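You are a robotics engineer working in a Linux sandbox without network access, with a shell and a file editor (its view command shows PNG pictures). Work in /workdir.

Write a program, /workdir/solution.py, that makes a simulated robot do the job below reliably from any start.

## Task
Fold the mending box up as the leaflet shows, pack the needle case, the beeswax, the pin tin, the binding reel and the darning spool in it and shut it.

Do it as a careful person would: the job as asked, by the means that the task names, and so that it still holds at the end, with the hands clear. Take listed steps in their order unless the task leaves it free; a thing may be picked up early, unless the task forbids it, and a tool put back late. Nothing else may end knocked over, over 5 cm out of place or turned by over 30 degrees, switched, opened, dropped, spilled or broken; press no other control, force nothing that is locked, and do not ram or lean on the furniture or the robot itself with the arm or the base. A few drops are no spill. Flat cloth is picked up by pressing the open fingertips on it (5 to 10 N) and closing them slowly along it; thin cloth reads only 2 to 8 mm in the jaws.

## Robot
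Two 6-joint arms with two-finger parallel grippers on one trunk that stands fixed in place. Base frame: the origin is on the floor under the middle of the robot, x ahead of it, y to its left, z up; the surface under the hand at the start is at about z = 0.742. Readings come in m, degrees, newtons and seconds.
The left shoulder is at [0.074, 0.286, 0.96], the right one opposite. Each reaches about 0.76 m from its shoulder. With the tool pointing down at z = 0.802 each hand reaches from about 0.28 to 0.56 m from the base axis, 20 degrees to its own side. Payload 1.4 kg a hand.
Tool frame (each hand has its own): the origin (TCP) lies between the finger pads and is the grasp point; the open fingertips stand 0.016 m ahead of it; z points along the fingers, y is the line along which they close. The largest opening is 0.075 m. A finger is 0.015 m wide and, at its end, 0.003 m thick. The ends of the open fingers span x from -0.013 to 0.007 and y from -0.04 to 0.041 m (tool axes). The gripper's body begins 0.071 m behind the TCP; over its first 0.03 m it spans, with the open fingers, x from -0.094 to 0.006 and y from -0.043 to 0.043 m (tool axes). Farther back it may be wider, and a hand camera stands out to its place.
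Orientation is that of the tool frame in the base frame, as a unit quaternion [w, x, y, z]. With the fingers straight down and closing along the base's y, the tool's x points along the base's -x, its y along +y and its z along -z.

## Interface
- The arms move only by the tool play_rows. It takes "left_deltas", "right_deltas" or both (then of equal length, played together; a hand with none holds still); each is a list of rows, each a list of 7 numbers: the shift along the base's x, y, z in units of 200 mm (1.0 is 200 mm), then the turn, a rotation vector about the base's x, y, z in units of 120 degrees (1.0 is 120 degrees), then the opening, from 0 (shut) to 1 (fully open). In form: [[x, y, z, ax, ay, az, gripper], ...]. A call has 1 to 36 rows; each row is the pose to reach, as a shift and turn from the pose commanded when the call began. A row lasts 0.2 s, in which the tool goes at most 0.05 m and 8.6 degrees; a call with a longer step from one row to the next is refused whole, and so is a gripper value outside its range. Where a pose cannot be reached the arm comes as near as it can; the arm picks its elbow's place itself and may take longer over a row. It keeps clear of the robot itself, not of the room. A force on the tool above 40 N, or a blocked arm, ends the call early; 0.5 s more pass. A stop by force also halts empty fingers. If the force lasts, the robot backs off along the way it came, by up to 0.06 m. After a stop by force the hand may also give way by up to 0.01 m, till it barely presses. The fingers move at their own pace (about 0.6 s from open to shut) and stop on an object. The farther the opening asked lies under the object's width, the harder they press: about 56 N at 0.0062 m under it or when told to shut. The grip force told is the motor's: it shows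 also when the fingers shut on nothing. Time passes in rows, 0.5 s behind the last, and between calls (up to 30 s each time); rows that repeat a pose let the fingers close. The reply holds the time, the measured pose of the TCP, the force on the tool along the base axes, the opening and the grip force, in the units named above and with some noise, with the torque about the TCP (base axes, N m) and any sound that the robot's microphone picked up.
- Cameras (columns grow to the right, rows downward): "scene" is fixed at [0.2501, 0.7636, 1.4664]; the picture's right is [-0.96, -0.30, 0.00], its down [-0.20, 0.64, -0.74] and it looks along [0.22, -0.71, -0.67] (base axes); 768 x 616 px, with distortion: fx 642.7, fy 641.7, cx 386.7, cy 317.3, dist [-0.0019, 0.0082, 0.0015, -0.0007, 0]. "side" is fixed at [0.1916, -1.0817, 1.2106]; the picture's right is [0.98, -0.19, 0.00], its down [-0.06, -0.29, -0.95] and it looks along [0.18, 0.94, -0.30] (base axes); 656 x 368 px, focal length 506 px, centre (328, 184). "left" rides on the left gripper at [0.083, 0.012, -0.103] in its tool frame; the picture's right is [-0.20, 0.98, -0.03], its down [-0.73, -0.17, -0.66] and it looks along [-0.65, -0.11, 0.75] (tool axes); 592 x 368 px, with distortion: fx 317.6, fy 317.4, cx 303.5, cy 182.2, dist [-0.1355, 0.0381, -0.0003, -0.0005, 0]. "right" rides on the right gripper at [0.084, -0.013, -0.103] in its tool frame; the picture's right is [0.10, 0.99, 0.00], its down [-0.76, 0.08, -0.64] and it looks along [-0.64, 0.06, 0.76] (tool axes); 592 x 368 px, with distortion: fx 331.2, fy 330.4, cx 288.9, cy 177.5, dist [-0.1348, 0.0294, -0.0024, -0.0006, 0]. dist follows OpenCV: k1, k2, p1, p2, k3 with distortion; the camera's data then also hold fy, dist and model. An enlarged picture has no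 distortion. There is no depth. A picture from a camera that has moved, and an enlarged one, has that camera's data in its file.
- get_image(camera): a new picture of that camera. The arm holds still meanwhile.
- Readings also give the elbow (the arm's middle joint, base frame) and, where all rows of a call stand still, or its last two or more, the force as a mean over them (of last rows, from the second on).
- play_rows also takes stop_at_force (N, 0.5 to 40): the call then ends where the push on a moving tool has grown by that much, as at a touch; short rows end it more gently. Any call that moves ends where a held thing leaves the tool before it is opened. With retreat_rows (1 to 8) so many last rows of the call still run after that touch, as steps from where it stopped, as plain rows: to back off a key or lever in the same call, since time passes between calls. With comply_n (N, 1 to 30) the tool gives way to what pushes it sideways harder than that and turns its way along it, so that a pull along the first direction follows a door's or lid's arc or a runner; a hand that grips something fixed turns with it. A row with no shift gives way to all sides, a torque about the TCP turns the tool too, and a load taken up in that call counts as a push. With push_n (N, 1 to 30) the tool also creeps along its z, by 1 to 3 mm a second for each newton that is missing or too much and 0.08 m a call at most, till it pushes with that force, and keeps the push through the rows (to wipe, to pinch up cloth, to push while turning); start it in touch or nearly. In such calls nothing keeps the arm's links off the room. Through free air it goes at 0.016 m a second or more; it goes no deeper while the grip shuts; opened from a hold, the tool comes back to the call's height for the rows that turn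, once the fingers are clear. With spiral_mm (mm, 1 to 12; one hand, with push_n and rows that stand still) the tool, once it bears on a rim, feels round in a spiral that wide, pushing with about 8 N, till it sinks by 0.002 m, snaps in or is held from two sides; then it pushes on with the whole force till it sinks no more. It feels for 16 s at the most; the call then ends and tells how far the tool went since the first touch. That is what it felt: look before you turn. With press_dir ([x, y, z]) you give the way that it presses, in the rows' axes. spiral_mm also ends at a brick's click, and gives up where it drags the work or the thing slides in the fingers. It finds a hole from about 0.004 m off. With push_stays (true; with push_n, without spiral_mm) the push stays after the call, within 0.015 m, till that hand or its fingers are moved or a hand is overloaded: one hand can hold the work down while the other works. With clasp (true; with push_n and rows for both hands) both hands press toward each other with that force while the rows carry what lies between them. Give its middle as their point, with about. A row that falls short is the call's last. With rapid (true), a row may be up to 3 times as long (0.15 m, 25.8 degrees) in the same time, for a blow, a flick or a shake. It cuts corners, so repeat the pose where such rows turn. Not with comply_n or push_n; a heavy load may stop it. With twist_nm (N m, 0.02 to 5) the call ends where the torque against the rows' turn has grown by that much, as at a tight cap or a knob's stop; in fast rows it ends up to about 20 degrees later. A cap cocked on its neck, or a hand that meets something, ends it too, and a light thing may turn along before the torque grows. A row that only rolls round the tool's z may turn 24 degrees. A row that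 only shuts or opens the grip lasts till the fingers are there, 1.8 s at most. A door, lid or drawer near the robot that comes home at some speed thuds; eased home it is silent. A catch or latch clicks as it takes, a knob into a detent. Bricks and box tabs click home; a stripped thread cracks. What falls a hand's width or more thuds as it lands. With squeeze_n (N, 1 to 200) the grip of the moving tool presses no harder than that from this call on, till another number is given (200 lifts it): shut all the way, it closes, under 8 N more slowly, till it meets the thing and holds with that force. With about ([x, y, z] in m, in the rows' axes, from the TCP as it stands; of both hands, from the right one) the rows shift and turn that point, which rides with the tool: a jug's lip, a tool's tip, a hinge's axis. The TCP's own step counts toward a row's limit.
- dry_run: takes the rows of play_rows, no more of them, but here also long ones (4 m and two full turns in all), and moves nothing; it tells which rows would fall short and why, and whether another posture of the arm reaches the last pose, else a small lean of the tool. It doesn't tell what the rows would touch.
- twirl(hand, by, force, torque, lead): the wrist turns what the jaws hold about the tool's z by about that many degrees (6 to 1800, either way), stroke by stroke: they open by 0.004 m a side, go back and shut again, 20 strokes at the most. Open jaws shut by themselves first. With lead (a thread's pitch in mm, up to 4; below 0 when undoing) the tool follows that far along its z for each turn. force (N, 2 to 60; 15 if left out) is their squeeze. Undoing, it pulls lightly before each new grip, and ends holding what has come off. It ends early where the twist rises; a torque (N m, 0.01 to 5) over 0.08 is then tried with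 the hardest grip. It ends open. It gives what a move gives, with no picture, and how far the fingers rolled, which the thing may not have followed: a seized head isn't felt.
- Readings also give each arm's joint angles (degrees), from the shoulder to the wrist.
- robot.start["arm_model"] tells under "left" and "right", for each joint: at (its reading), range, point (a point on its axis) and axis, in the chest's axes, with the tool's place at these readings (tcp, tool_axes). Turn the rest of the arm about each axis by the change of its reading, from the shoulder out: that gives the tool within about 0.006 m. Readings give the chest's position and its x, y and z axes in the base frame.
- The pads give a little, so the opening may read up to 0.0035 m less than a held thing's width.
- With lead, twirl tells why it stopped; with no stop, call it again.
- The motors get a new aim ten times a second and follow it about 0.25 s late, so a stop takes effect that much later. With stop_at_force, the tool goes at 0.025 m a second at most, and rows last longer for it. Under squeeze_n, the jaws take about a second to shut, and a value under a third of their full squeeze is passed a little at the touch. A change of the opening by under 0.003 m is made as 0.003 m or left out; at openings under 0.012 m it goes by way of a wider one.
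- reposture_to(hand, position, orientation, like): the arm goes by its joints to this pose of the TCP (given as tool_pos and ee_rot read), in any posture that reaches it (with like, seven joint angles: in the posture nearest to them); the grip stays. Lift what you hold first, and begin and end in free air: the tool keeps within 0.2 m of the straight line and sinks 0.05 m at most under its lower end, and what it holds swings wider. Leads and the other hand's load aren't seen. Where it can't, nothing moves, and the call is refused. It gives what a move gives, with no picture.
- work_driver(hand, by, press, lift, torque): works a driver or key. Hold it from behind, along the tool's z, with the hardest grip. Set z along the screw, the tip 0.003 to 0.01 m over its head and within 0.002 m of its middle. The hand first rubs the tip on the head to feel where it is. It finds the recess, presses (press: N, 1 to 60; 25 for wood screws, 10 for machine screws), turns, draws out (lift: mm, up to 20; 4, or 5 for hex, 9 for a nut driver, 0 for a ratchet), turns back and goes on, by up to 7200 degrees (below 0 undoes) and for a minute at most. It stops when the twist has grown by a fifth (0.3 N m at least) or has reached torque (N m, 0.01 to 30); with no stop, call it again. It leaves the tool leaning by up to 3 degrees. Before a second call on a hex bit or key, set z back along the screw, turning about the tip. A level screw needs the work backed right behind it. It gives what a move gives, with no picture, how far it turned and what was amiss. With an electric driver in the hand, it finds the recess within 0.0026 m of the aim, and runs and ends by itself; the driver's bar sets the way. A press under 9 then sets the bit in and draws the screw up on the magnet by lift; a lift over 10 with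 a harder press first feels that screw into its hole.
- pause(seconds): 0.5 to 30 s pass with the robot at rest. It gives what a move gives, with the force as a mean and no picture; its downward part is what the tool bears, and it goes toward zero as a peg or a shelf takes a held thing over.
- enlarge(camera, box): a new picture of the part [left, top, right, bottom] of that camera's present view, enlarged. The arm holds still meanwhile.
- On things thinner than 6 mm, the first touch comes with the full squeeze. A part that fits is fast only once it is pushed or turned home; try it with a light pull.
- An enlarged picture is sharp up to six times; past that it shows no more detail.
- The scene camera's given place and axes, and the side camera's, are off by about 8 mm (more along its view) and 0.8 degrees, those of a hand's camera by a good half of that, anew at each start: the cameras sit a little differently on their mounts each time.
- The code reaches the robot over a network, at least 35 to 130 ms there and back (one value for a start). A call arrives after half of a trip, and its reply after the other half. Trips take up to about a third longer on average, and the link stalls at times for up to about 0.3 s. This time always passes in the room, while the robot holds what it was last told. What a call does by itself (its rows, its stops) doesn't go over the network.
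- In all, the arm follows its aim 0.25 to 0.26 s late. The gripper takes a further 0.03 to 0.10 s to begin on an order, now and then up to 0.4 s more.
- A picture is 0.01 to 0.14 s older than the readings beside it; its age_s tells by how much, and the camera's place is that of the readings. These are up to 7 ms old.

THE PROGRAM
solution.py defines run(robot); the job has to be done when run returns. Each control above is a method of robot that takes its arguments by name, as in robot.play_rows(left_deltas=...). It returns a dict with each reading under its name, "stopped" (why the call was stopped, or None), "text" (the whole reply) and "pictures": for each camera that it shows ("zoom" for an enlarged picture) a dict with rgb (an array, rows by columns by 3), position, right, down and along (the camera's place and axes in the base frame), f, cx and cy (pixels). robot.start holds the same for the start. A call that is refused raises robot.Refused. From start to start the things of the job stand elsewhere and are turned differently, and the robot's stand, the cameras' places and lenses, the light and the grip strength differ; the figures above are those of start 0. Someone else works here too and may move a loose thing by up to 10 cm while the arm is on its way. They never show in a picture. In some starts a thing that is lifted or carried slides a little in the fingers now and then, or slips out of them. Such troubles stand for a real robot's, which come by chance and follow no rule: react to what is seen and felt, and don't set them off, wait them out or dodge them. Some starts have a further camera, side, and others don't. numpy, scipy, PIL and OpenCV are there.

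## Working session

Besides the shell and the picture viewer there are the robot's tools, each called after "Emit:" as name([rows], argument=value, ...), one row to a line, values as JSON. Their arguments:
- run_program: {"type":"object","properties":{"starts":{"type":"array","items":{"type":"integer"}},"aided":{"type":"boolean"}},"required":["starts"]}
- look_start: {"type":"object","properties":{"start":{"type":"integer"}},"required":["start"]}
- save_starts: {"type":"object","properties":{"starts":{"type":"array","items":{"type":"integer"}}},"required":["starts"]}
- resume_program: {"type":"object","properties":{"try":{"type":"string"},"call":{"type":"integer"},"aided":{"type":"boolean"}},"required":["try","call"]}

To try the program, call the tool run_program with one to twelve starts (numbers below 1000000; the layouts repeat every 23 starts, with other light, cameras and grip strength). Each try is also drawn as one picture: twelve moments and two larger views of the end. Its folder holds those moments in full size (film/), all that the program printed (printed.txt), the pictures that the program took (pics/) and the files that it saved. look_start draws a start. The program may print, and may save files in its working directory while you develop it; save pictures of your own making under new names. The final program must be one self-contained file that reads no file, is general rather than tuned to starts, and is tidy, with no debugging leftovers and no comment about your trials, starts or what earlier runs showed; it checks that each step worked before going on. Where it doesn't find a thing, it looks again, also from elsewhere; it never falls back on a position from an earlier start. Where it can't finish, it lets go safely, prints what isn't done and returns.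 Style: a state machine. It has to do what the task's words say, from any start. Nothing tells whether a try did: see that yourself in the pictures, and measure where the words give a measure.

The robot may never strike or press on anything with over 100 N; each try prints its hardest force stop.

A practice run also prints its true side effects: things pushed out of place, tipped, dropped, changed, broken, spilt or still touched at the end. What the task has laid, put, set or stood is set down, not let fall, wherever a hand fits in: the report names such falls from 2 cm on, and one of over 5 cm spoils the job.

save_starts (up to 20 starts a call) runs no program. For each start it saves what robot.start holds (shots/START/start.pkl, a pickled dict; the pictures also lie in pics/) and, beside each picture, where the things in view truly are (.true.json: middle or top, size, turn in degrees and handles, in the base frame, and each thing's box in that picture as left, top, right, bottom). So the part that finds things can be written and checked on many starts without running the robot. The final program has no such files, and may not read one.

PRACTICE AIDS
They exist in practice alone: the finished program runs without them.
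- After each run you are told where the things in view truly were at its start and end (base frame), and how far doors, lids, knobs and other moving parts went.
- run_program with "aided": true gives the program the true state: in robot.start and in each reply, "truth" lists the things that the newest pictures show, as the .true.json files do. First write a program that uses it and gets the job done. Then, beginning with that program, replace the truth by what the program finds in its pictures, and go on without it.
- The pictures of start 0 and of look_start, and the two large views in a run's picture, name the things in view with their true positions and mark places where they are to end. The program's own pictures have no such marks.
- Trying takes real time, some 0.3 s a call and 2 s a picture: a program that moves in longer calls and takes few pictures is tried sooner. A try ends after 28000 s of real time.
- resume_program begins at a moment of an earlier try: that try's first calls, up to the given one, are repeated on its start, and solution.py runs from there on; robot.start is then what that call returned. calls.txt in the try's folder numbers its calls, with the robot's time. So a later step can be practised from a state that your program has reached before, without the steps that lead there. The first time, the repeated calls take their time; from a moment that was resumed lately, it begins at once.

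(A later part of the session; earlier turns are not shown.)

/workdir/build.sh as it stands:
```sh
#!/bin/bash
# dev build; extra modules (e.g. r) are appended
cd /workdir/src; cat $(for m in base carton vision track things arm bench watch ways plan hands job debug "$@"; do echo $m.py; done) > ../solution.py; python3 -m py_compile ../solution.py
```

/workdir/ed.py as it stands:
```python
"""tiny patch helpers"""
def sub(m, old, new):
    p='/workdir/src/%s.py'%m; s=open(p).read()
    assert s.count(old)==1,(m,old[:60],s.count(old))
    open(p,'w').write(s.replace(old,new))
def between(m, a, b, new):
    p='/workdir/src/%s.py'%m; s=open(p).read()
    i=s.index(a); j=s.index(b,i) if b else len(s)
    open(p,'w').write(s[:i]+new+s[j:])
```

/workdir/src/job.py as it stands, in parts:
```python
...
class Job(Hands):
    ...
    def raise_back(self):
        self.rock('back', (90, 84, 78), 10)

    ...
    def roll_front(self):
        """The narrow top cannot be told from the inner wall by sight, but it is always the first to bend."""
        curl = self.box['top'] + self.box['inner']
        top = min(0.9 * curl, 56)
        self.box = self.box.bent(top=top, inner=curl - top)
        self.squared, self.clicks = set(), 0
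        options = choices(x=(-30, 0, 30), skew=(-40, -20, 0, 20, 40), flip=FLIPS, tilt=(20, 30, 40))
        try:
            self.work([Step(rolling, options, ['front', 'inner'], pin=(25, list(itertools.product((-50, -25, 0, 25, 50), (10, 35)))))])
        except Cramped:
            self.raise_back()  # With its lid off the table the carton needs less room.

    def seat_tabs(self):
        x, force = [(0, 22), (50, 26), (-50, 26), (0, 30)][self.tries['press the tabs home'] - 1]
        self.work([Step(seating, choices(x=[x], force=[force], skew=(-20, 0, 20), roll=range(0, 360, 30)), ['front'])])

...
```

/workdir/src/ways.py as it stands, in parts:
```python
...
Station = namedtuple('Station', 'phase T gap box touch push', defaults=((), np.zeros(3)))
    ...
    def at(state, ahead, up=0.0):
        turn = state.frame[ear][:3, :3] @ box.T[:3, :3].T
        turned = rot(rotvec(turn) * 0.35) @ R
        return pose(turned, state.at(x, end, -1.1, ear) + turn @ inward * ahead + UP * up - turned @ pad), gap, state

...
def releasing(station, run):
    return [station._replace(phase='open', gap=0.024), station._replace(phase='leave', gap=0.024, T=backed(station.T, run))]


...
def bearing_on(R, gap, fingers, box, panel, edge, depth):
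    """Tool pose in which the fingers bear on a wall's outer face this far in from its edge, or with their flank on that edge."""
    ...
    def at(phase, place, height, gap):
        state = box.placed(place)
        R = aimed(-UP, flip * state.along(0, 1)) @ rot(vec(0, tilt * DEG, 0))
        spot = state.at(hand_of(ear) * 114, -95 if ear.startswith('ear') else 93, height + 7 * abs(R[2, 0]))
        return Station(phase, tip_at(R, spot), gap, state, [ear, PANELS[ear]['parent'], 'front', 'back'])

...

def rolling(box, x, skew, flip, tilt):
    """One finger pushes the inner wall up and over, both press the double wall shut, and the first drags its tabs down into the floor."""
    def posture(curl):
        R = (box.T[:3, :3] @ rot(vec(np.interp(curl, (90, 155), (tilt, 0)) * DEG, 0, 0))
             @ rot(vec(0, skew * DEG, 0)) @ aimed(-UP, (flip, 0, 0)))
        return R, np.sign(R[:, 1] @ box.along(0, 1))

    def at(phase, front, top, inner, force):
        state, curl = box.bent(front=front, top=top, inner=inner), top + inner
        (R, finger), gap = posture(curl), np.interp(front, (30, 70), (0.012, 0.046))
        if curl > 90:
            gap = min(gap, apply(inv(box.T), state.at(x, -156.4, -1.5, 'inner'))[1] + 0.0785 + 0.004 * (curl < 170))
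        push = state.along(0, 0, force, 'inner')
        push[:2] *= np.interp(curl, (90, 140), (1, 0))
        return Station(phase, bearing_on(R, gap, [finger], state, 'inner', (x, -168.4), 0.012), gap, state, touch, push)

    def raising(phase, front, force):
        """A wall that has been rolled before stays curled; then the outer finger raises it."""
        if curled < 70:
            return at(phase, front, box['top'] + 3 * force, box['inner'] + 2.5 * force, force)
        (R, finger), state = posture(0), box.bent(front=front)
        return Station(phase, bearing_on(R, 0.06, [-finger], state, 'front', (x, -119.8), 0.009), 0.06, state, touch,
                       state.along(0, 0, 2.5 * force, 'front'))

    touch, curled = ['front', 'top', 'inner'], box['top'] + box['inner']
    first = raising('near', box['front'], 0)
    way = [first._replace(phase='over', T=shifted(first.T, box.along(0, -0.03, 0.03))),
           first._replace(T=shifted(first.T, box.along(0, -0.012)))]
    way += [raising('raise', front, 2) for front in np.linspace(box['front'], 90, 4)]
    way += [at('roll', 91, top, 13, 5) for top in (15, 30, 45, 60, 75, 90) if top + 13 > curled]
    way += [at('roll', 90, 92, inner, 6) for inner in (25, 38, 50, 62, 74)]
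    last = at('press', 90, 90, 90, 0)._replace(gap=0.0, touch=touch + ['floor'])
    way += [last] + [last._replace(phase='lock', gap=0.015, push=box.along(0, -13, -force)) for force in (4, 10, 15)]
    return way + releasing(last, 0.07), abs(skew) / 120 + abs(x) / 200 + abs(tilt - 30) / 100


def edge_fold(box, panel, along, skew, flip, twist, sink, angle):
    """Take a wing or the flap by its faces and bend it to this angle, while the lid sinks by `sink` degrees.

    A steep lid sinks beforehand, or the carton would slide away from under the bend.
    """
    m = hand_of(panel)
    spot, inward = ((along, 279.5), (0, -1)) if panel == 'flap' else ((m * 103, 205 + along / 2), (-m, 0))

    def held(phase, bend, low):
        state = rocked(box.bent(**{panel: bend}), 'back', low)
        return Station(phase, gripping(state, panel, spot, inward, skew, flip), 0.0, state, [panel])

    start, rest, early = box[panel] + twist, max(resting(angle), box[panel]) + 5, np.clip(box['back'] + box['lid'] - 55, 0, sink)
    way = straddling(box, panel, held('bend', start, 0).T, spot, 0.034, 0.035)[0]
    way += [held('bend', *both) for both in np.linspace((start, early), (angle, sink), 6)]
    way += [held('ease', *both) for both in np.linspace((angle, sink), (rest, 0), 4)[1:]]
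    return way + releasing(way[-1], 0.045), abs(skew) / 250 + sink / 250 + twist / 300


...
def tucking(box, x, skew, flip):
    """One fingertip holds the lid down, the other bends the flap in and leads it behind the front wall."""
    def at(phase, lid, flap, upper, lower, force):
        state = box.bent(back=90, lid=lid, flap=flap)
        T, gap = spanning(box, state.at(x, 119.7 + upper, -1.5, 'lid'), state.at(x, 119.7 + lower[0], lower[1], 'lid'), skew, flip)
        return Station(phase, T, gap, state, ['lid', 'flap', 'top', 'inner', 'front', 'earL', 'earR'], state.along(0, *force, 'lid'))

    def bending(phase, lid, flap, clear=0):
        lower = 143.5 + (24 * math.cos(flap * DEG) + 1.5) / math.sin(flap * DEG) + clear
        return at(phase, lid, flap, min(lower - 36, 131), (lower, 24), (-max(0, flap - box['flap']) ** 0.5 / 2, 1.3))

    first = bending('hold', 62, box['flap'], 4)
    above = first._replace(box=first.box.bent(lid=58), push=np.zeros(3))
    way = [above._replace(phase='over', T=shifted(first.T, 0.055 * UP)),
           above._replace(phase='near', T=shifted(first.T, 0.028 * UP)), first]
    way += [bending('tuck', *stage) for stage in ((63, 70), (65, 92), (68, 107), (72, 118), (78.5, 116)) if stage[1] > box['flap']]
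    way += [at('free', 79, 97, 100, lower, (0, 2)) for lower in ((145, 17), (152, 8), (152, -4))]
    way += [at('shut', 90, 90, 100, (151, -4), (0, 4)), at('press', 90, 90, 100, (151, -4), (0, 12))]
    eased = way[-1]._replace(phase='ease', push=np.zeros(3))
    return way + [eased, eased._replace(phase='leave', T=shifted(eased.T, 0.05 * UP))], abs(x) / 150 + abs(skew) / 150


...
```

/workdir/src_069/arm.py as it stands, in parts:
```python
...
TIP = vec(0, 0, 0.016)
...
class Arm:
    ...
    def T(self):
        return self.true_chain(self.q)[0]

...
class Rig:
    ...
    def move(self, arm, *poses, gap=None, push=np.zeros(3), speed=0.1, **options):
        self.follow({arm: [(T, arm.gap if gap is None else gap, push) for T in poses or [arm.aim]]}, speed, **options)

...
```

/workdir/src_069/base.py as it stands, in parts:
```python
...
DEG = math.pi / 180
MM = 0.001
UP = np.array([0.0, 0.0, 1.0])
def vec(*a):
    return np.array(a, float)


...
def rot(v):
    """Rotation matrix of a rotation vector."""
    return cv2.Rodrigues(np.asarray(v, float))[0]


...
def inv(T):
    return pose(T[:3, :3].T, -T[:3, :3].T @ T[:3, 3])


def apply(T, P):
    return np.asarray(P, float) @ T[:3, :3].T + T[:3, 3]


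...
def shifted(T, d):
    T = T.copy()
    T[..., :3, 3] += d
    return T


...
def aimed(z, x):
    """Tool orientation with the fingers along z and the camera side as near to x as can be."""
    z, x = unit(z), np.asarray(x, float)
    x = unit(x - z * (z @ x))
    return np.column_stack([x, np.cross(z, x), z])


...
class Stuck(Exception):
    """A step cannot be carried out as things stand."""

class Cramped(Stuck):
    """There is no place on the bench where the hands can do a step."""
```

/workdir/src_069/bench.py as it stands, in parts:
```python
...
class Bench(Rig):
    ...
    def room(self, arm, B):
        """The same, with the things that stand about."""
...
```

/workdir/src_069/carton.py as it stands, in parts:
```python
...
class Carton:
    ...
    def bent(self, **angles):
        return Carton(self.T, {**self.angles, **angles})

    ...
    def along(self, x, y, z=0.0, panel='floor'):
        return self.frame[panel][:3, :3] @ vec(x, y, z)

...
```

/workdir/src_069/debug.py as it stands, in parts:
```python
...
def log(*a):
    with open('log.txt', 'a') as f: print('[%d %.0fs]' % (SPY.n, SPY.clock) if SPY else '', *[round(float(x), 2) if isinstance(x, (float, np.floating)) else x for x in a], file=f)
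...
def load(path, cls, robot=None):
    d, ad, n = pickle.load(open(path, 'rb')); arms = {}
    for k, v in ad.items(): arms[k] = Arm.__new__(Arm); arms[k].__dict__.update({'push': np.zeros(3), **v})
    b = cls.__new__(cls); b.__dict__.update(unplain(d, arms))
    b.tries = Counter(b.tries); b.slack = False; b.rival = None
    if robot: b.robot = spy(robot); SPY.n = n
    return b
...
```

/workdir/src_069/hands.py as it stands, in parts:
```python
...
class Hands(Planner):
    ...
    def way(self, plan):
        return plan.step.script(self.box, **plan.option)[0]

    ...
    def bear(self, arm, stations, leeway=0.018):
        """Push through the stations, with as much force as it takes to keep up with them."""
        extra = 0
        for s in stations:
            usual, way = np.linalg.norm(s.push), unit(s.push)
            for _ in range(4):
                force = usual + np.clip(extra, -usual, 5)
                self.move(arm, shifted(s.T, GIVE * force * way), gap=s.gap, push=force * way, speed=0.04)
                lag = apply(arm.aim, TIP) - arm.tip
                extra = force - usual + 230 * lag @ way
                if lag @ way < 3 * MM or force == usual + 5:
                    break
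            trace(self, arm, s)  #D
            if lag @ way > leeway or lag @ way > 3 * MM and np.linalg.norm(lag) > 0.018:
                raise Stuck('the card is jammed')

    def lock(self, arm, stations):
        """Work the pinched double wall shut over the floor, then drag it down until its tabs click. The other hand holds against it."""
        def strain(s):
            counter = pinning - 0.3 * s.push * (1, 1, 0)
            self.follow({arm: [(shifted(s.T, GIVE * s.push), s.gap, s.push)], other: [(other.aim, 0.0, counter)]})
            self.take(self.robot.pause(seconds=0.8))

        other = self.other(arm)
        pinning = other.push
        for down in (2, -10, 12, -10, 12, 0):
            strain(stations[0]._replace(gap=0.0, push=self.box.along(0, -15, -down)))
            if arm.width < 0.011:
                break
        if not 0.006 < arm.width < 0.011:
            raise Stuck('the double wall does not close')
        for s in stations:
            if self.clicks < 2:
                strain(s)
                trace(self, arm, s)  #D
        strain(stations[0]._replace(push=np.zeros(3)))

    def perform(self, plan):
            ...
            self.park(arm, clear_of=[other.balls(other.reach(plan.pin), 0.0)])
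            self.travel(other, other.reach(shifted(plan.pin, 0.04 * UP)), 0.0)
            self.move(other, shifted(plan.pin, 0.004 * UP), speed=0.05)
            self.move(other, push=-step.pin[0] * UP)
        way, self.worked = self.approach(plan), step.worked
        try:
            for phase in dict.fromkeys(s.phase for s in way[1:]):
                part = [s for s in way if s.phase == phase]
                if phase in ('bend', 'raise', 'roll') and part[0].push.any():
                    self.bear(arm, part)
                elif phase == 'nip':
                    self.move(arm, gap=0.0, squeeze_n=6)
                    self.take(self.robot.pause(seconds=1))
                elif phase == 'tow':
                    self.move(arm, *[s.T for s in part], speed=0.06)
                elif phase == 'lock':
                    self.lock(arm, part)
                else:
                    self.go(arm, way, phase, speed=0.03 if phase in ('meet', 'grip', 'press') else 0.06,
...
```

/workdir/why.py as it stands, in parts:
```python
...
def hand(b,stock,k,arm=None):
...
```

```bash
cd /workdir; cut -c1-170 runs/072_start305/log.txt
```

```text
[555 920s] == rolling left x=0 skew=0 flip=1 tilt=30 0.48
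[559 923s]   glance 598 0.93 ERR 1.5mm 0.1 
[566 929s]     . raise err [-0.11 -0.66  5.46] F 2.0 w 11.4 front=31/25 top=1/8
[568 930s]     . raise err [-0.2  -2.47  1.64] F 1.1 w 25.8 front=48/46 top=4/8
[570 932s]     . raise err [-0.08 -3.1   1.12] F 1.4 w 44.5 front=67/68 inner=6/5 top=7/8
[572 934s]     . raise err [-5.76  0.22  0.41] F 2.1 w 44.5 front=91/90 inner=6/5 top=7/8
[572 934s] DRAW 0
[574 935s]     . roll err [3.07 1.54 1.79] F 5.0 w 44.1 earL=110/92 earR=109/88 front=92/91 inner=12/13 top=16/15
[576 936s]     . roll err [2.98 0.51 2.16] F 4.9 w 44.5 earL=111/92 earR=110/88 front=92/91 inner=12/13 top=29/30
[578 937s]     . roll err [-2.49  0.02  2.74] F 5.1 w 44.5 earL=111/92 earR=110/88 front=92/91 inner=12/13 top=45/45
[580 938s]     . roll err [ 2.29 -1.93  0.41] F 5.7 w 44.5 earL=111/92 earR=110/88 front=92/91 inner=12/13 top=63/60
[585 942s]     . roll err [ 1.72 -3.79  3.45] F 9.1 w 44.8 earL=110/92 earR=109/88 front=92/91 inner=15/13 top=71/75
[588 943s]     . roll err [-3.36 -3.22  7.27] F 9.9 w 42.2 earL=110/92 earR=110/88 front=92/91 inner=15/13 sideL=90/84 sideR=90/84 top=81/90
[590 944s]     . roll err [-3.14 -0.77 10.23] F 10.5 w 39.5 earL=109/92 earR=108/88 front=91/90 inner=17/25 sideL=92/84 sideR=92/84 top=85/92
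[592 946s]     . roll err [-2.46 -0.75 -0.54] F 2.5 w 46.4 front=86/91 inner=7/13 top=62/45
[592 946s] DRAW 4
[594 947s]     . roll err [-2.12  1.51 -0.88] F 5.0 w 46.4 front=86/91 inner=7/13 top=64/45
[596 948s]     . roll err [ 2.63  1.43 -1.31] F 4.6 w 46.4 earR=95/88 front=88/91 inner=9/13 top=73/60
[598 949s]     . roll err [2.2  0.37 1.32] F 4.3 w 46.7 earR=95/88 front=88/91 inner=10/13 top=80/75
[601 951s]     . roll err [-3.27 -0.51  1.47] F 5.5 w 42.9 earR=95/88 front=89/91 inner=13/13 sideL=90/84 sideR=90/84 top=93/90
[604 953s]     . roll err [-2.65  0.13  2.82] F 7.1 w 40.3 earR=93/88 front=88/90 inner=20/25 sideL=91/84 sideR=91/84 top=97/92
[606 954s]     . roll err [-1.4  -1.01 -0.48] F 2.5 w 45.6 front=78/91 inner=9/13 top=70/45
[606 954s] DRAW 8
[608 955s]     . roll err [-0.98  1.54 -0.83] F 5.0 w 45.6 front=77/91 inner=9/13 top=72/45
[610 956s]     . roll err [ 3.74  2.98 -0.63] F 4.7 w 45.6 front=80/91 inner=10/13 top=78/60
[612 958s]     . roll err [3.28 2.24 1.91] F 4.3 w 45.6 earR=93/88 front=80/91 inner=13/13 top=84/75
[617 961s]     . roll err [-2.07  0.04  3.15] F 7.4 w 42.9 front=81/91 inner=20/13 sideL=90/84 sideR=90/84 top=91/90
[620 963s]     . roll err [-1.59  1.03  1.74] F 10.0 w 40.7 front=83/90 inner=48/25 sideL=90/84 sideR=91/84 top=79/92
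[622 965s]     . roll err [-0.43  0.07 -2.24] F 2.5 w 46.0 front=71/91 inner=26/13 top=65/45
[622 965s] DRAW 12
[624 966s]     . roll err [ 0.35  1.51 -1.61] F 5.0 w 46.0 front=70/91 inner=26/13 top=66/45
[626 967s]     . roll err [ 2.46  1.81 -0.84] F 4.5 w 46.0 front=69/91 inner=27/13 top=74/60
[628 968s]     . roll err [1.71 1.65 2.18] F 4.2 w 46.0 front=72/91 inner=32/13 top=76/75
[633 972s]     . roll err [-3.74  1.03  4.84] F 8.1 w 43.3 front=72/91 inner=41/13 sideL=90/84 sideR=90/84 top=76/90
[636 974s]     . roll err [-3.44  3.86  9.33] F 10.5 w 39.9 front=73/90 inner=49/25 sideL=90/84 sideR=90/84 top=71/92
[638 975s]     . roll err [2.64 2.29 2.21] F 9.7 w 35.0 front=86/90 inner=67/38 sideL=90/84 sideR=90/84 top=76/92
[640 977s]     . roll err [ 4.46  2.4  -6.52] F 8.7 w 31.9 front=87/90 inner=62/50 sideL=90/84 sideR=90/84 top=85/92
[642 978s]     . roll err [ 0.08  2.13 -6.15] F 6.1 w 25.1 front=88/90 inner=67/62 sideL=90/84 sideR=90/84 top=88/92
[643 980s]   REPLY ['stopped in row 2 (left hand): the held thing left the tool; the commanded pose is now the measured one']
[645 981s]     . roll err [ 5.11  2.39 -4.74] F 3.5 w 20.1 front=88/90 inner=80/74 sideL=89/84 sideR=89/84 top=84/92
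[647 982s]     . press err [-0.5  -1.3  -3.04] F 0.0 w 8.4 front=90/90 inner=109/90 sideR=88/84 top=71/90
[652 988s]     . lock err [  2.38 -13.14  -3.1 ] F 13.6 w 16.3 ('pin', [4.0, 7.0, -12.0]) front=90/90 inner=107/90 sideR=88/84 top=73/90
[655 991s]     . lock err [  2.72 -13.07  -2.35] F 16.4 w 16.0 ('pin', [4.0, 7.0, -12.0]) front=90/90 inner=104/90 sideL=88/84 sideR=88/84 top=76/90
[658 993s]     . lock err [  3.15 -13.52  -4.76] F 19.8 w 16.0 ('pin', [4.0, 6.0, -12.0]) front=90/90 inner=103/90 sideL=88/84 sideR=88/84 top=77/90
[666 1012s]    astray right [8.12 2.14] [2.07 0.1  4.3 ]
[670 1014s]   survey (0.348 0.329 -166) front=88 inner=98 752 0.95 ERR 0.1mm 0.7 
[671 1014s] END | TRUE [0.346, 0.309, 0.74] -167.0 0 earL=89.5 earR=89.5 front=89.5 inner=101 rearR=85.6 sideL=88.5 sideR=88.5 top=77.8
```

```bash
cd /workdir; python3 - <<'EOF'
from ed import *
sub('base','class Cramped(Stuck):','''class Jammed(Stuck):
    """The card does not give way to the hand."""


class Cramped(Stuck):''')
sub('hands',"raise Stuck('the card is jammed')","raise Jammed('the card is jammed')")
sub('hands','''    def lock(self, arm, stations):''','''    def roll(self, arm, stations):
        """Roll the inner wall over. A front wall that is pressed inward swings the ears into its way; so halfway the hand draws back."""
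        curls, outward = np.array([s.box['top'] + s.box['inner'] for s in stations]), self.box.along(0, -1)
        half = np.searchsorted(curls, 75)
        self.bear(arm, stations[:half])
        usual = max((arm.tip - apply(arm.aim, TIP)) @ outward + 2.5 * MM, 0) if half else 0
        for draw in usual + vec(0, 3, 6) * MM:
            rest = [s._replace(T=shifted(s.T, outward * shift))
                    for s, shift in zip(stations, np.interp(curls, (117, 140), (draw, 0)))][max(half - 1, 0):]
            self.move(arm, rest[0].T, gap=rest[0].gap, push=rest[0].push / 2, speed=0.05)
            with suppress(Jammed):
                return self.bear(arm, rest, 0.012)
        raise Stuck('the inner wall does not get past the ears')

    def lock(self, arm, stations):''')
sub('hands','''                if phase in ('bend', 'raise', 'roll') and part[0].push.any():
                    self.bear(arm, part)
''','''                if phase in ('bend', 'raise') and part[0].push.any():
                    self.bear(arm, part)
                elif phase == 'roll':
                    self.roll(arm, part)
''')
between('ways','    def raising(phase, front, force):',"    first = raising('near'",'''    def raising(phase, front, force):
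        """A wall that is still curled from an earlier go only rises under a heavier load."""
        force *= 1 + np.interp(box['top'] + box['inner'], (50, 100), (0, 1.5)) * (front - box['front']) / (90 - box['front'])
        return at(phase, front, box['top'] + 3 * force, box['inner'] + 2.5 * force, force)

    touch = ['front', 'top', 'inner']
''')
sub('ways','''    way += [at('roll', 91, top, 13, 5) for top in (15, 30, 45, 60, 75, 90) if top + 13 > curled]
    way += [at('roll', 90, 92, inner, 6) for inner in (25, 38, 50, 62, 74)]
''','''    curled = min(way[-1].box['top'] + way[-1].box['inner'], 150)
    way += [at('roll', 91, top, 13, 5) for top in (15, 30, 45, 60, 75, 90) if top + 13 > curled]
    way += [at('roll', 90, 92, inner, 6) for inner in (25, 38, 50, 62, 74) if 92 + inner > curled]
''')
sub('job','''            self.raise_back()  # With its lid off the table the carton needs less room.
''','''            self.raise_back()  # With its lid off the table the carton needs less room.
        except Stuck:
            self.box = self.box.bent(top=min(self.box['top'], 45))
            raise
''')
sub('ways','((63, 70), (65, 92), (68, 107), (72, 118), (78.5, 116))','((63, 70), (65, 91), (68, 106), (72, 116), (78.5, 110))')
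sub('ways',"[at('free', 79, 97, 100, lower, (0, 2)) for lower in ((145, 17), (152, 8), (152, -4))]","[at('free', lid, 97, 100, lower, (0, 2)) for lid, *lower in ((80, 145, 17), (82, 152, 8), (82, 152, -4))]")
EOF
cat > src/e2.py <<'EOF'

SKIP = [2]
_lock = Hands.lock
def lock(b, arm, stations):
    if SKIP[0]:
        SKIP[0] -= 1; log('LOCK SKIPPED'); return
    return _lock(b, arm, stations)
Hands.lock = lock
_states = Job.states
Job.states = lambda self: [s for s in _states(self)[:8] if 'square' not in s.task]
def run(robot):
    load('/workdir/runs/071_start305/ck_lock_front.pkl', Job, robot).run()
EOF
./build.sh e2
```

```text
(no output)
```

Emit:
resume_program(try="071_start305", call=552, aided=true)

```text
start 305: the program ran to its end; ended at 1447 s after 262 calls; force stops 0; side effects: none; picture: runs/073_start305/film.png
truly, at the start (base frame, m): mending box middle [0.344, 0.243, 0.74], turned -102.0 degrees; needle case middle [0.4, -0.188, 0.756], turned -132.0 degrees; mending box inside top [0.346, 0.243, 0.742], turned -102.0 degrees; beeswax middle [0.408, -0.084, 0.757], turned 165.0 degrees; pin tin middle [0.487, -0.129, 0.758], turned 168.0 degrees; binding reel middle [0.539, -0.154, 0.758], turned -106.0 degrees; darning spool middle [0.471, -0.178, 0.763], turned -79.0 degrees; notions board middle [0.458, -0.152, 0.743], turned -99.0 degrees; mending box right side middle [0.32, 0.133, 0.74], turned to 0.0 degrees (shut 90.0, open 0.0); mending box right front ear middle [0.222, 0.154, 0.74], turned to -0.0 degrees (shut 90.0, open 0.0); mending box right back ear middle [0.416, 0.112, 0.74], turned to 0.0 degrees (shut 90.0, open 0.0); mending box front wall middle [0.248, 0.264, 0.74], turned to -0.0 degrees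 (shut 90.0, open 0.0); mending box wall top middle [0.224, 0.27, 0.74], turned to -0.0 degrees (shut 90.0, open 0.0); mending box back wall middle [0.44, 0.223, 0.74], turned to -0.0 degrees (shut 90.0, open 0.0); mending box inner wall middle [0.2, 0.275, 0.74], turned to 0.0 degrees (shut 90.0, open 0.0); mending box left side middle [0.368, 0.354, 0.74], turned to 0.0 degrees (shut 90.0, open 0.0)
truly, at the end (base frame, m): mending box middle [0.349, 0.296, 0.74], turned -169.0 degrees; needle case middle [0.399, -0.188, 0.756], turned -132.0 degrees; mending box inside top [0.349, 0.294, 0.742], turned -169.0 degrees; beeswax middle [0.408, -0.084, 0.757], turned 165.0 degrees; pin tin middle [0.487, -0.129, 0.758], turned 168.0 degrees; binding reel middle [0.539, -0.154, 0.758], turned -106.0 degrees; darning spool middle [0.471, -0.178, 0.763], turned -79.0 degrees; mending box right front ear middle [0.27, 0.355, 0.764], turned to 90.6 degrees (shut 90.0, open 0.0); mending box wall top middle [0.33, 0.396, 0.778], turned to 56.3 degrees (shut 90.0, open 0.0); mending box inner wall middle [0.334, 0.374, 0.785], turned to 58.7 degrees (shut 90.0, open 0.0); mending box right side middle [0.257, 0.278, 0.762], turned to 84.1 degrees (shut 90.0, open 0.0); mending box front wall middle [0.332, 0.384, 0.757], turned to 52.5 degrees (shut 90.0, open 0.0); mending box left front ear middle [0.4, 0.379, 0.764], turned to 93.2 degrees (shut 90.0, open 0.0); mending box right back ear middle [0.295, 0.209, 0.764], turned to 85.5 degrees (shut 90.0, open 0.0); mending box left side middle [0.441, 0.314, 0.762], turned to 85.2 degrees (shut 90.0, open 0.0)
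truly, parts that move: mending box right side turns from 90 (shut) to 0 (open) degrees: 0 at the start, 0 to 90.7 on the way, 84.1 at the end; mending box right front ear turns from 90 (shut) to 0 (open) degrees: -0 at the start, -0 to 121.2 on the way, 90.6 at the end; mending box right back ear turns from 90 (shut) to 0 (open) degrees: 0 at the start, 0 to 85.6 on the way, 85.5 at the end; mending box front wall turns from 90 (shut) to 0 (open) degrees: -0 at the start, -0 to 92 on the way, 52.5 at the end; mending box wall top turns from 90 (shut) to 0 (open) degrees: -0 at the start, -0 to 98.3 on the way, 56.3 at the end; mending box back wall turns from 90 (shut) to 0 (open) degrees: -0 at the start, -0 to -0 on the way, -0 at the end; mending box inner wall turns from 90 (shut) to 0 (open) degrees: 0 at the start, 0 to 109.1 on the way, 58.7 at the end; mending box left side turns from 90 (shut) to 0 (open) degrees: 0 at the start, 0 to 90.7 on the way, 85.2 at the end
Not done: lock the front wall, press the tabs home.
Trouble in trying to lock the front wall: the card is jammed.
```

```bash
cd /workdir; cut -c1-170 runs/073_start305/log.txt | grep -v "SAVED\|glance"
```

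```text
[555 920s] == rolling left x=0 skew=0 flip=1 tilt=30 0.48
[566 930s]     . raise err [-0.04 -0.89  5.62] F 2.0 w 11.4 front=31/25 top=1/8
[568 931s]     . raise err [-0.43 -2.45  2.03] F 1.1 w 25.8 front=48/46 top=4/8
[571 933s]     . raise err [-0.25  0.74  2.35] F 2.2 w 44.5 front=70/68 inner=6/5 top=7/8
[573 935s]     . raise err [-3.75  0.29  2.28] F 2.0 w 44.5 front=91/90 inner=6/5 top=7/8
[575 936s]     . roll err [1.67 2.54 2.4 ] F 5.0 w 44.1 earL=109/92 earR=108/88 front=92/91 inner=12/13 top=16/15
[577 937s]     . roll err [ 1.61 -0.03  3.73] F 4.8 w 44.5 earL=110/92 earR=108/88 front=92/91 inner=13/13 top=27/30
[579 938s]     . roll err [-3.65  1.33  2.66] F 5.4 w 44.5 earL=110/92 earR=108/88 front=92/91 inner=13/13 top=46/45
[581 939s]     . roll err [ 0.78 -1.18  1.19] F 5.7 w 44.5 earL=110/92 earR=108/88 front=92/91 inner=12/13 top=61/60
[584 941s]     . roll err [0.6  0.74 2.53] F 5.0 w 44.5 earL=104/92 earR=103/88 front=92/91 inner=9/13 top=61/60
[589 944s]     . roll err [ 0.78 -0.27  2.32] F 8.6 w 44.8 earL=103/92 earR=102/88 front=91/91 inner=24/13 top=66/75
[592 946s]     . roll err [0.59 0.51 7.41] F 9.9 w 42.2 earL=102/92 earR=102/88 front=91/91 inner=31/13 top=68/90
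[594 947s]     . roll err [ 1.31 -3.25 -3.52] F 10.5 w 39.5 earR=93/88 front=90/90 inner=36/25 sideL=90/84 sideR=90/84 top=98/92
[596 948s]     . roll err [ 2.83  0.8  -2.21] F 8.7 w 36.5 earR=92/88 front=91/90 inner=37/38 sideL=90/84 sideR=90/84 top=98/92
[598 950s]     . roll err [ 3.84  2.79 -2.16] F 7.3 w 33.4 front=91/90 inner=42/50 sideL=90/84 sideR=90/84 top=98/92
[599 952s]   REPLY ['stopped in row 1 (left hand): the held thing left the tool; the commanded pose is now the measured one']
[601 953s]     . roll err [ 3.6   3.05 -1.3 ] F 5.7 w 25.5 front=90/90 inner=55/62 sideL=90/84 sideR=90/84 top=98/92
[602 955s]   REPLY ['stopped in row 1 (left hand): the held thing left the tool; the commanded pose is now the measured one']
[603 957s]   REPLY ['stopped in row 3 (left hand): the held thing left the tool; the commanded pose is now the measured one']
[605 958s]     . roll err [ 4.11  3.67 -1.66] F 4.2 w 21.3 front=88/90 inner=74/74 sideL=89/84 sideR=89/84 top=87/92
[607 959s]     . press err [ 3.8   0.12 -1.1 ] F 0.0 w 8.4 front=90/90 inner=109/90 sideR=88/84 top=71/90
[607 959s] LOCK SKIPPED
[615 975s]   survey (0.350 0.317 -169) front=47 inner=37 753 0.93 inner ERR 0.8mm 0.2 top+20 inner-25 front-6
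[617 984s]   survey (0.350 0.317 -169) front=52 inner=19 885 0.88 inner ERR 0.8mm 0.2 inner-44 top+33
[619 991s]   survey (0.350 0.317 -169) front=52 inner=16 1000 0.87 inner ERR 0.7mm 0.2 inner-46 top+35
[621 1000s]   survey (0.350 0.317 -169) front=52 inner=16 1180 0.86 inner ERR 0.6mm 0.2 top+35 inner-46
[623 1010s]   survey (0.350 0.317 -169) front=52 inner=17 1359 0.86 inner ERR 0.2mm 0.2 inner-46 top+35
[625 1029s]    astray right [9.1  1.68] [2.07 0.1  4.3 ]
[629 1035s] == rolling left x=0 skew=0 flip=1 tilt=30 0.55
[642 1045s]     . raise err [-1.34 -7.42  3.62] F 4.9 w 13.3 inner=59/55 top=57/63
[645 1047s]     . raise err [ -1.16 -13.38   6.9 ] F 8.0 w 21.7 front=45/65 inner=60/58 sideL=90/85 sideR=91/85 top=64/66
[647 1048s]     . raise err [ -1.46 -19.2   13.58] F 8.6 w 29.6 earL=98/90 earR=96/87 front=47/78 inner=63/60 sideL=90/85 sideR=90/85 top=61/69
[647 1048s] STUCK lock the front wall the card is jammed
[655 1064s]   survey (0.350 0.317 -169) front=52 inner=71 779 0.94 inner ERR 1.2mm 0.2 top-9 inner+9
[657 1071s]   survey (0.351 0.317 -169) front=52 inner=71 960 0.94 inner ERR 1.0mm 0.2 inner+9 top-8
[659 1078s]   survey (0.351 0.317 -169) front=51 inner=69 1192 0.94 inner ERR 1.1mm 0.2 inner+7 top-7
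[661 1088s]   survey (0.351 0.317 -169) front=52 inner=70 1454 0.93 ERR 1.0mm 0.2 inner+8 top-8
[663 1109s]    astray right [8.24 0.7 ] [0. 0. 0.]
[667 1115s] == rolling left x=0 skew=0 flip=1 tilt=30 0.48
[681 1127s]     . raise err [ -2.12 -10.81   4.95] F 5.6 w 11.0 inner=60/68 sideL=89/85 top=64/63
[684 1129s]     . raise err [ -1.96 -15.9   10.64] F 7.8 w 20.1 earL=98/92 earR=96/92 front=49/64 inner=59/70 sideL=89/85 top=64/66
[684 1129s] STUCK lock the front wall the card is jammed
[692 1146s]   survey (0.350 0.317 -169) front=52 inner=70 778 0.94 inner ERR 1.2mm 0.2 top-10 inner+10
[694 1155s]   survey (0.351 0.317 -169) front=52 inner=68 961 0.94 inner ERR 1.1mm 0.2 inner+9 top-8
[696 1163s]   survey (0.350 0.317 -169) front=52 inner=66 1106 0.93 inner ERR 1.2mm 0.2 inner+6 top-6
[698 1173s]   survey (0.351 0.317 -169) front=52 inner=67 1315 0.93 ERR 1.0mm 0.2 top-7 inner+7
[702 1197s] == rolling left x=0 skew=0 flip=1 tilt=30 0.56
[716 1209s]     . raise err [ 2.64 -9.97  5.37] F 6.0 w 11.4 earR=94/90 inner=57/66 top=64/62
[718 1210s]     . raise err [  1.99 -13.71  10.16] F 7.8 w 20.5 earR=95/90 front=48/65 inner=58/68 sideL=90/85 sideR=90/84 top=65/65
[720 1211s]     . raise err [  2.   -18.76  16.96] F 8.2 w 27.0 earL=101/93 earR=100/90 front=49/77 inner=59/71 sideL=90/85 sideR=90/84 top=64/68
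[720 1211s] STUCK lock the front wall the card is jammed
[723 1217s]    astray left [8.05 0.52] [ 7.25 -2.07 -0.62]
[730 1230s]   survey (0.350 0.317 -169) front=52 inner=69 778 0.94 inner ERR 0.5mm 0.3 top-9 inner+9
[732 1238s]   survey (0.350 0.317 -169) front=52 inner=68 938 0.95 inner ERR 0.6mm 0.3 inner+8 top-8
[734 1247s]   survey (0.350 0.316 -169) front=52 inner=66 1178 0.94 inner ERR 0.8mm 0.3 inner+6 top-6
[736 1258s]   survey (0.350 0.316 -169) front=52 inner=67 1256 0.93 inner ERR 0.7mm 0.3 top-7 inner+7
[738 1268s]   survey (0.350 0.316 -169) front=52 inner=66 1474 0.93 ERR 0.7mm 0.3 inner+7 top-6
[742 1291s] == rolling left x=0 skew=0 flip=1 tilt=30 0.57
[756 1303s]     . raise err [  0.74 -11.63   4.53] F 5.4 w 10.6 inner=58/66 top=62/62
[759 1305s]     . raise err [-11.09 -18.02   9.85] F 7.8 w 20.1 earL=97/93 front=48/65 inner=58/69 sideL=89/85 sideR=90/84 top=65/65
[759 1305s] STUCK lock the front wall the card is jammed
[767 1321s]   survey (0.350 0.317 -169) front=52 inner=69 777 0.94 inner ERR 0.6mm 0.3 top-10 inner+11
[769 1328s]   survey (0.350 0.316 -169) front=52 inner=69 960 0.94 inner ERR 0.3mm 0.3 inner+11 top-10
[771 1336s]   survey (0.351 0.316 -169) front=52 inner=65 1091 0.89 inner ERR 0.5mm 0.3 inner+7 top-6
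[773 1345s]   survey (0.350 0.316 -169) front=52 inner=67 1301 0.94 ERR 0.2mm 0.3 top-8 inner+8
[777 1368s] == rolling left x=0 skew=0 flip=1 tilt=30 0.5
[791 1380s]     . raise err [ -0.33 -10.64   5.04] F 5.5 w 11.8 earR=96/91 inner=54/65 top=64/62
[794 1382s]     . raise err [ -0.22 -14.68   9.43] F 7.9 w 20.5 earL=98/93 earR=97/91 front=50/65 inner=56/67 sideL=89/85 sideR=89/84 top=67/65
[796 1383s]     . raise err [ -0.21 -19.81  16.25] F 8.3 w 27.0 earL=103/93 earR=103/91 front=51/77 inner=56/70 sideL=89/85 sideR=89/84 top=66/68
[796 1383s] STUCK lock the front wall the card is jammed
[804 1400s]   survey (0.350 0.316 -169) front=52 inner=68 769 0.93 inner ERR 0.6mm 0.4 top-9 inner+10
[806 1408s]   survey (0.350 0.316 -169) front=52 inner=68 873 0.93 inner ERR 0.8mm 0.4 inner+10 top-9
[808 1415s]   survey (0.350 0.316 -169) front=52 inner=66 997 0.92 inner ERR 0.7mm 0.4 inner+8 top-7
[810 1424s]   survey (0.350 0.316 -169) front=52 inner=68 1070 0.92 inner ERR 0.7mm 0.4 top-9 inner+9
[812 1434s]   survey (0.350 0.316 -169) front=52 inner=67 1217 0.91 ERR 0.7mm 0.4 inner+8 top-8
[814 1446s] END | TRUE [0.349, 0.296, 0.74] -169.0 0 earL=93.2 earR=90.6 front=52.5 inner=58.7 rearR=85.5 sideL=85.2 sideR=84.1 top=56.3
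```

```bash
cd /workdir; python3 - <<'EOF'
from ed import *
sub('hands',"@ outward + 2.5 * MM, 0) if half else 0","@ outward + 5 * MM, 0) if half else 0")
sub('hands',"usual + vec(0, 3, 6) * MM","usual + vec(0, 1, 4) * MM")
between('ways','def rolling(','def edge_fold','''def rolling(box, x, skew, flip, tilt):
    """One finger pushes the inner wall up and over, both press the double wall shut, and the first drags its tabs down into the floor.

    A wall that has been rolled before stays curled; then the outer finger has to raise it and hold it up.
    """
    def posture(curl):
        R = (box.T[:3, :3] @ rot(vec(np.interp(curl, (90, 155), (tilt, 0)) * DEG, 0, 0))
             @ rot(vec(0, skew * DEG, 0)) @ aimed(-UP, (flip, 0, 0)))
        return R, np.sign(R[:, 1] @ box.along(0, 1))

    def at(phase, front, top, inner, force):
        state, curl = box.bent(front=front, top=top, inner=inner), top + inner
        (R, finger), gap = posture(curl), np.interp(front, (30, 70), (0.012, 0.046))
        if curl > 90:
            gap = min(gap, apply(inv(box.T), state.at(x, -156.4, -1.5, 'inner'))[1] + 0.0785 + 0.004 * (curl < 170))
        push = state.along(0, 0, force, 'inner')
        push[:2] *= np.interp(curl, (90, 140), (1, 0))
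        if curled > 75:
            push = push * min((curl - curled) / 55, 1) + box.along(0, np.interp(curl, (135, 175), (9, 0)))
        return Station(phase, bearing_on(R, gap, [finger], state, 'inner', (x, -168.4), 0.012), gap, state, touch, push)

    def raising(phase, front, force):
        if curled <= 75:
            return at(phase, front, box['top'] + 3 * force, box['inner'] + 2.5 * force, force)
        (R, finger), state = posture(curled), box.bent(front=front)
        return Station(phase, bearing_on(R, 0.06, [-finger], state, 'front', (x, -119.8), 0.009), 0.06, state, touch,
                       state.along(0, 0, force * (front - box['front'] + 5) / 14, 'front'))

    touch, curled = ['front', 'top', 'inner'], min(box['top'] + box['inner'], 135)
    first = raising('near', box['front'], 0)
    way = [first._replace(phase='over', T=shifted(first.T, box.along(0, -0.03, 0.03))),
           first._replace(T=shifted(first.T, box.along(0, -0.012)))]
    way += [raising('raise', front, 2) for front in np.linspace(box['front'], 90, 4)]
    way += [at('roll', 91, top, 13, 5) for top in (15, 30, 45, 60, 75, 90) if top + 13 > curled]
    way += [at('roll', 90, 92, inner, 6) for inner in (25, 38, 50, 62, 74) if 92 + inner > curled]
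    last = at('press', 90, 90, 90, 0)._replace(gap=0.0, touch=touch + ['floor'])
    way += [last] + [last._replace(phase='lock', gap=0.015, push=box.along(0, -13, -force)) for force in (4, 10, 15)]
    return way + releasing(last, 0.07), abs(skew) / 120 + abs(x) / 200 + abs(tilt - 30) / 100


''')
EOF
cat > src/e2.py <<'EOF'

SKIP = [1]
_lock = Hands.lock
def lock(b, arm, stations):
    if SKIP[0]:
        SKIP[0] -= 1; log('LOCK SKIPPED'); return
    return _lock(b, arm, stations)
Hands.lock = lock
_states = Job.states
Job.states = lambda self: [s._replace(tries=min(s.tries, 3)) for s in _states(self)[:8] if 'square' not in s.task]
def run(robot):
    load('/workdir/runs/071_start305/ck_lock_front.pkl', Job, robot).run()
EOF
./build.sh e2
```

```text
(no output)
```

Emit:
resume_program(try="071_start305", call=552, aided=true)

```text
start 305: the program ran to its end; ended at 1080 s after 121 calls; force stops 0; side effects: none; picture: runs/074_start305/film.png
truly, at the start (base frame, m): mending box middle [0.344, 0.243, 0.74], turned -102.0 degrees; needle case middle [0.4, -0.188, 0.756], turned -132.0 degrees; mending box inside top [0.346, 0.243, 0.742], turned -102.0 degrees; beeswax middle [0.408, -0.084, 0.757], turned 165.0 degrees; pin tin middle [0.487, -0.129, 0.758], turned 168.0 degrees; binding reel middle [0.539, -0.154, 0.758], turned -106.0 degrees; darning spool middle [0.471, -0.178, 0.763], turned -79.0 degrees; notions board middle [0.458, -0.152, 0.743], turned -99.0 degrees; mending box right side middle [0.32, 0.133, 0.74], turned to 0.0 degrees (shut 90.0, open 0.0); mending box right front ear middle [0.222, 0.154, 0.74], turned to -0.0 degrees (shut 90.0, open 0.0); mending box right back ear middle [0.416, 0.112,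 0.74], turned to 0.0 degrees (shut 90.0, open 0.0); mending box front wall middle [0.248, 0.264, 0.74], turned to -0.0 degrees (shut 90.0, open 0.0); mending box wall top middle [0.224, 0.27, 0.74], turned to -0.0 degrees (shut 90.0, open 0.0); mending box back wall middle [0.44, 0.223, 0.74], turned to -0.0 degrees (shut 90.0, open 0.0); mending box inner wall middle [0.2, 0.275, 0.74], turned to 0.0 degrees (shut 90.0, open 0.0); mending box left side middle [0.368, 0.354, 0.74], turned to 0.0 degrees (shut 90.0, open 0.0)
truly, at the end (base frame, m): mending box middle [0.352, 0.305, 0.74], turned -169.0 degrees; needle case middle [0.399, -0.188, 0.756], turned -132.0 degrees; mending box inside top [0.352, 0.303, 0.742], turned -169.0 degrees; beeswax middle [0.408, -0.084, 0.757], turned 165.0 degrees; pin tin middle [0.487, -0.129, 0.758], turned 168.0 degrees; binding reel middle [0.539, -0.154, 0.758], turned -106.0 degrees; darning spool middle [0.471, -0.178, 0.763], turned -79.0 degrees; mending box right front ear middle [0.274, 0.364, 0.762], turned to 89.5 degrees (shut 90.0, open 0.0); mending box wall top middle [0.337, 0.377, 0.784], turned to 80.2 degrees (shut 90.0, open 0.0); mending box right side middle [0.262, 0.287, 0.762], turned to 88.6 degrees (shut 90.0, open 0.0); mending box front wall middle [0.337, 0.38, 0.762], turned to 89.4 degrees (shut 90.0, open 0.0); mending box inner wall middle [0.338, 0.373, 0.763], turned to 98.7 degrees (shut 90.0, open 0.0); mending box left front ear middle [0.401, 0.39, 0.762], turned to 89.5 degrees (shut 90.0, open 0.0); mending box right back ear middle [0.3, 0.218, 0.762], turned to 85.5 degrees (shut 90.0, open 0.0); mending box left side middle [0.442, 0.323, 0.762], turned to 88.6 degrees (shut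 90.0, open 0.0)
truly, parts that move: mending box right side turns from 90 (shut) to 0 (open) degrees: 0 at the start, 0 to 91.4 on the way, 88.6 at the end; mending box right front ear turns from 90 (shut) to 0 (open) degrees: -0 at the start, -0 to 107.9 on the way, 89.5 at the end; mending box right back ear turns from 90 (shut) to 0 (open) degrees: 0 at the start, 0 to 85.6 on the way, 85.5 at the end; mending box front wall turns from 90 (shut) to 0 (open) degrees: -0 at the start, -0 to 92 on the way, 89.4 at the end; mending box wall top turns from 90 (shut) to 0 (open) degrees: -0 at the start, -0 to 98.7 on the way, 80.2 at the end; mending box back wall turns from 90 (shut) to 0 (open) degrees: -0 at the start, -0 to -0 on the way, 0 at the end; mending box inner wall turns from 90 (shut) to 0 (open) degrees: 0 at the start, 0 to 109 on the way, 98.7 at the end; mending box left side turns from 90 (shut) to 0 (open) degrees: 0 at the start, 0 to 91.5 on the way, 88.6 at the end
The box is folded, packed and shut.
```

```bash
cd /workdir; cut -c1-170 runs/074_start305/log.txt | grep -v "SAVED\|glance"
```

```text
[555 920s] == rolling left x=0 skew=0 flip=1 tilt=30 0.48
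[566 929s]     . raise err [ 1.1  -1.06  5.4 ] F 2.0 w 11.4 front=31/25 top=1/8
[568 931s]     . raise err [ 1.06 -2.4   2.41] F 1.2 w 25.8 front=48/46
[571 933s]     . raise err [0.82 0.51 2.32] F 2.2 w 44.5 front=69/68 inner=6/5 top=7/8
[573 935s]     . raise err [0.92 1.2  2.21] F 2.1 w 44.5 front=91/90 inner=6/5 top=8/8
[575 936s]     . roll err [1.46 2.09 2.14] F 5.0 w 44.1 earL=108/92 earR=107/88 front=92/91 inner=12/13 top=16/15
[577 937s]     . roll err [ 1.33 -0.37  3.62] F 4.8 w 44.5 earL=109/92 earR=108/88 front=92/91 inner=13/13 top=27/30
[579 938s]     . roll err [1.11 0.75 2.86] F 5.5 w 44.5 earL=109/92 earR=108/88 front=92/91 inner=13/13 top=44/45
[581 939s]     . roll err [ 0.75 -1.49  0.48] F 5.9 w 44.5 earL=109/92 earR=108/88 front=92/91 inner=12/13 top=63/60
[584 941s]     . roll err [0.28 1.94 2.74] F 5.0 w 44.5 earL=98/92 earR=98/88 front=91/91 inner=10/13 top=60/60
[587 943s]     . roll err [0.34 1.26 1.11] F 6.4 w 44.8 earL=100/92 earR=100/88 front=91/91 inner=13/13 top=76/75
[589 944s]     . roll err [ 0.13  0.18 -0.09] F 6.6 w 42.2 earR=95/88 front=90/91 inner=12/13 sideL=91/84 sideR=91/84 top=97/90
[591 945s]     . roll err [0.7  1.52 1.94] F 7.1 w 39.1 earR=94/88 front=90/90 inner=20/25 sideL=92/84 sideR=91/84 top=99/92
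[593 947s]     . roll err [2.15 3.72 1.84] F 6.8 w 36.5 earR=93/88 front=91/90 inner=26/38 sideL=92/84 sideR=91/84 top=99/92
[595 948s]     . roll err [2.72 3.11 1.58] F 6.4 w 33.4 earR=93/88 front=91/90 inner=37/50 sideL=92/84 sideR=91/84 top=98/92
[597 949s]     . roll err [2.66 3.42 1.31] F 5.7 w 27.4 front=91/90 inner=48/62 sideL=92/84 sideR=91/84 top=98/92
[599 951s]     . roll err [2.79 3.05 2.92] F 4.8 w 19.4 front=89/90 inner=64/74 sideL=90/84 sideR=90/84 top=94/92
[601 952s]     . press err [2.81 3.14 3.19] F 0.0 w 15.2 front=89/90 inner=89/90 sideR=88/84 top=78/90
[601 952s] LOCK SKIPPED
[609 968s]   survey (0.350 0.320 -169) front=49 inner=7 777 0.93 inner ERR 1.0mm 0.1 inner-36 top+33
[611 977s]   survey (0.350 0.319 -169) front=49 inner=9 949 0.92 inner ERR 1.0mm 0.0 inner-34 top+31
[613 984s]   survey (0.350 0.319 -169) front=49 inner=11 1142 0.91 inner ERR 1.2mm 0.0 inner-33 top+30
[615 992s]   survey (0.350 0.318 -169) front=49 inner=16 1332 0.90 inner ERR 1.8mm 0.0 inner-27 top+25
[617 1002s]   survey (0.350 0.318 -169) front=50 inner=22 1527 0.90 inner ERR 1.7mm 0.0 inner-22 top+20
[621 1024s] == rolling left x=0 skew=0 flip=1 tilt=30 0.46
[629 1031s]     . raise err [1.06 1.53 0.06] F 0.7 w 61.2 
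[631 1032s]     . raise err [1.87 3.43 1.34] F 2.3 w 61.2 front=71/64
[633 1033s]     . raise err [1.86 3.92 0.59] F 3.3 w 61.2 front=86/77
[635 1034s]     . raise err [ 2.1  -0.03 -0.45] F 4.3 w 61.6 earL=95/89 earR=95/89 front=91/90
[638 1036s]     . roll err [ 2.22 -0.28  5.91] F 8.9 w 42.9 earL=98/89 earR=96/89 front=91/91 inner=45/13 top=56/90
[639 1038s]   REPLY ['stopped in row 1 (left hand): the held thing left the tool; the commanded pose is now the measured one']
[641 1039s]     . roll err [ 3.5  16.35  7.64] F 8.9 w 38.4 earL=96/89 earR=95/89 front=91/90 inner=50/25 top=60/92
[642 1041s]   REPLY ['stopped in row 2 (left hand): the held thing left the tool; the commanded pose is now the measured one']
[644 1042s]     . roll err [ 3.32 21.3   5.81] F 5.7 w 35.7 front=86/90 inner=59/38 top=67/92
[646 1043s]     . roll err [ 2.93 18.51  3.42] F 0.4 w 32.7 front=87/90 inner=71/50 top=68/92
[648 1044s]     . roll err [ 2.76 18.71  3.7 ] F 0.0 w 27.4 front=88/90 inner=80/62 top=70/92
[650 1046s]     . roll err [ 2.66 19.78  4.02] F 0.0 w 21.7 front=88/90 inner=84/74 top=74/92
[652 1046s]     . press err [ 2.78 18.18  4.56] F 0.0 w 10.3 front=90/90 inner=106/90 top=70/90
[657 1053s]     . lock err [-2.99 -9.35  3.56] F 13.6 w 16.3 ('pin', [1.0, 9.0, -16.0]) front=90/90 inner=101/90 top=79/90
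[659 1056s]   REPLY ['heard: click, click']
[660 1056s]     . lock err [-0.94 -9.47 -4.22] F 16.4 w 16.3 ('pin', [1.0, 9.0, -16.0]) front=90/90 inner=100/90 top=80/90
[668 1075s]    astray right [5.7  2.46] [2.07 0.1  4.3 ]
[672 1076s]   survey (0.353 0.325 -168) front=88 inner=98 759 0.96 ERR 0.7mm 0.7 
[673 1076s] END | TRUE [0.352, 0.305, 0.74] -169.0 0 earL=89.5 earR=89.5 front=89.4 inner=98.7 rearR=85.5 sideL=88.6 sideR=88.6 top=80.2
```

```bash
cd /workdir; python3 - <<'EOF'
from ed import *
sub('ways',"np.interp(curl, (135, 175), (9, 0))","np.interp(curl, (130, 165), (7, 0))")
EOF
sed -i 's/SKIP = \[1\]/SKIP = [2]/; s/min(s.tries, 3)/min(s.tries, 4)/' src/e2.py; ./build.sh e2; grep -n "def roll" -A16 src/hands.py
```

```text
103:    def roll(self, arm, stations):
104-        """Roll the inner wall over. A front wall that is pressed inward swings the ears into its way; so halfway the hand draws back."""
105-        curls, outward = np.array([s.box['top'] + s.box['inner'] for s in stations]), self.box.along(0, -1)
106-        half = np.searchsorted(curls, 75)
107-        self.bear(arm, stations[:half])
108-        usual = max((arm.tip - apply(arm.aim, TIP)) @ outward + 5 * MM, 0) if half else 0
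109-        for draw in usual + vec(0, 1, 4) * MM:
110-            rest = [s._replace(T=shifted(s.T, outward * shift))
111-                    for s, shift in zip(stations, np.interp(curls, (117, 140), (draw, 0)))][max(half - 1, 0):]
112-            self.move(arm, rest[0].T, gap=rest[0].gap, push=rest[0].push / 2, speed=0.05)
113-            with suppress(Jammed):
114-                return self.bear(arm, rest, 0.012)
115-        raise Stuck('the inner wall does not get past the ears')
116-
117-    def lock(self, arm, stations):
118-        """Work the pinched double wall shut over the floor, then drag it down until its tabs click. The other hand holds against it."""
119-        def strain(s):
```

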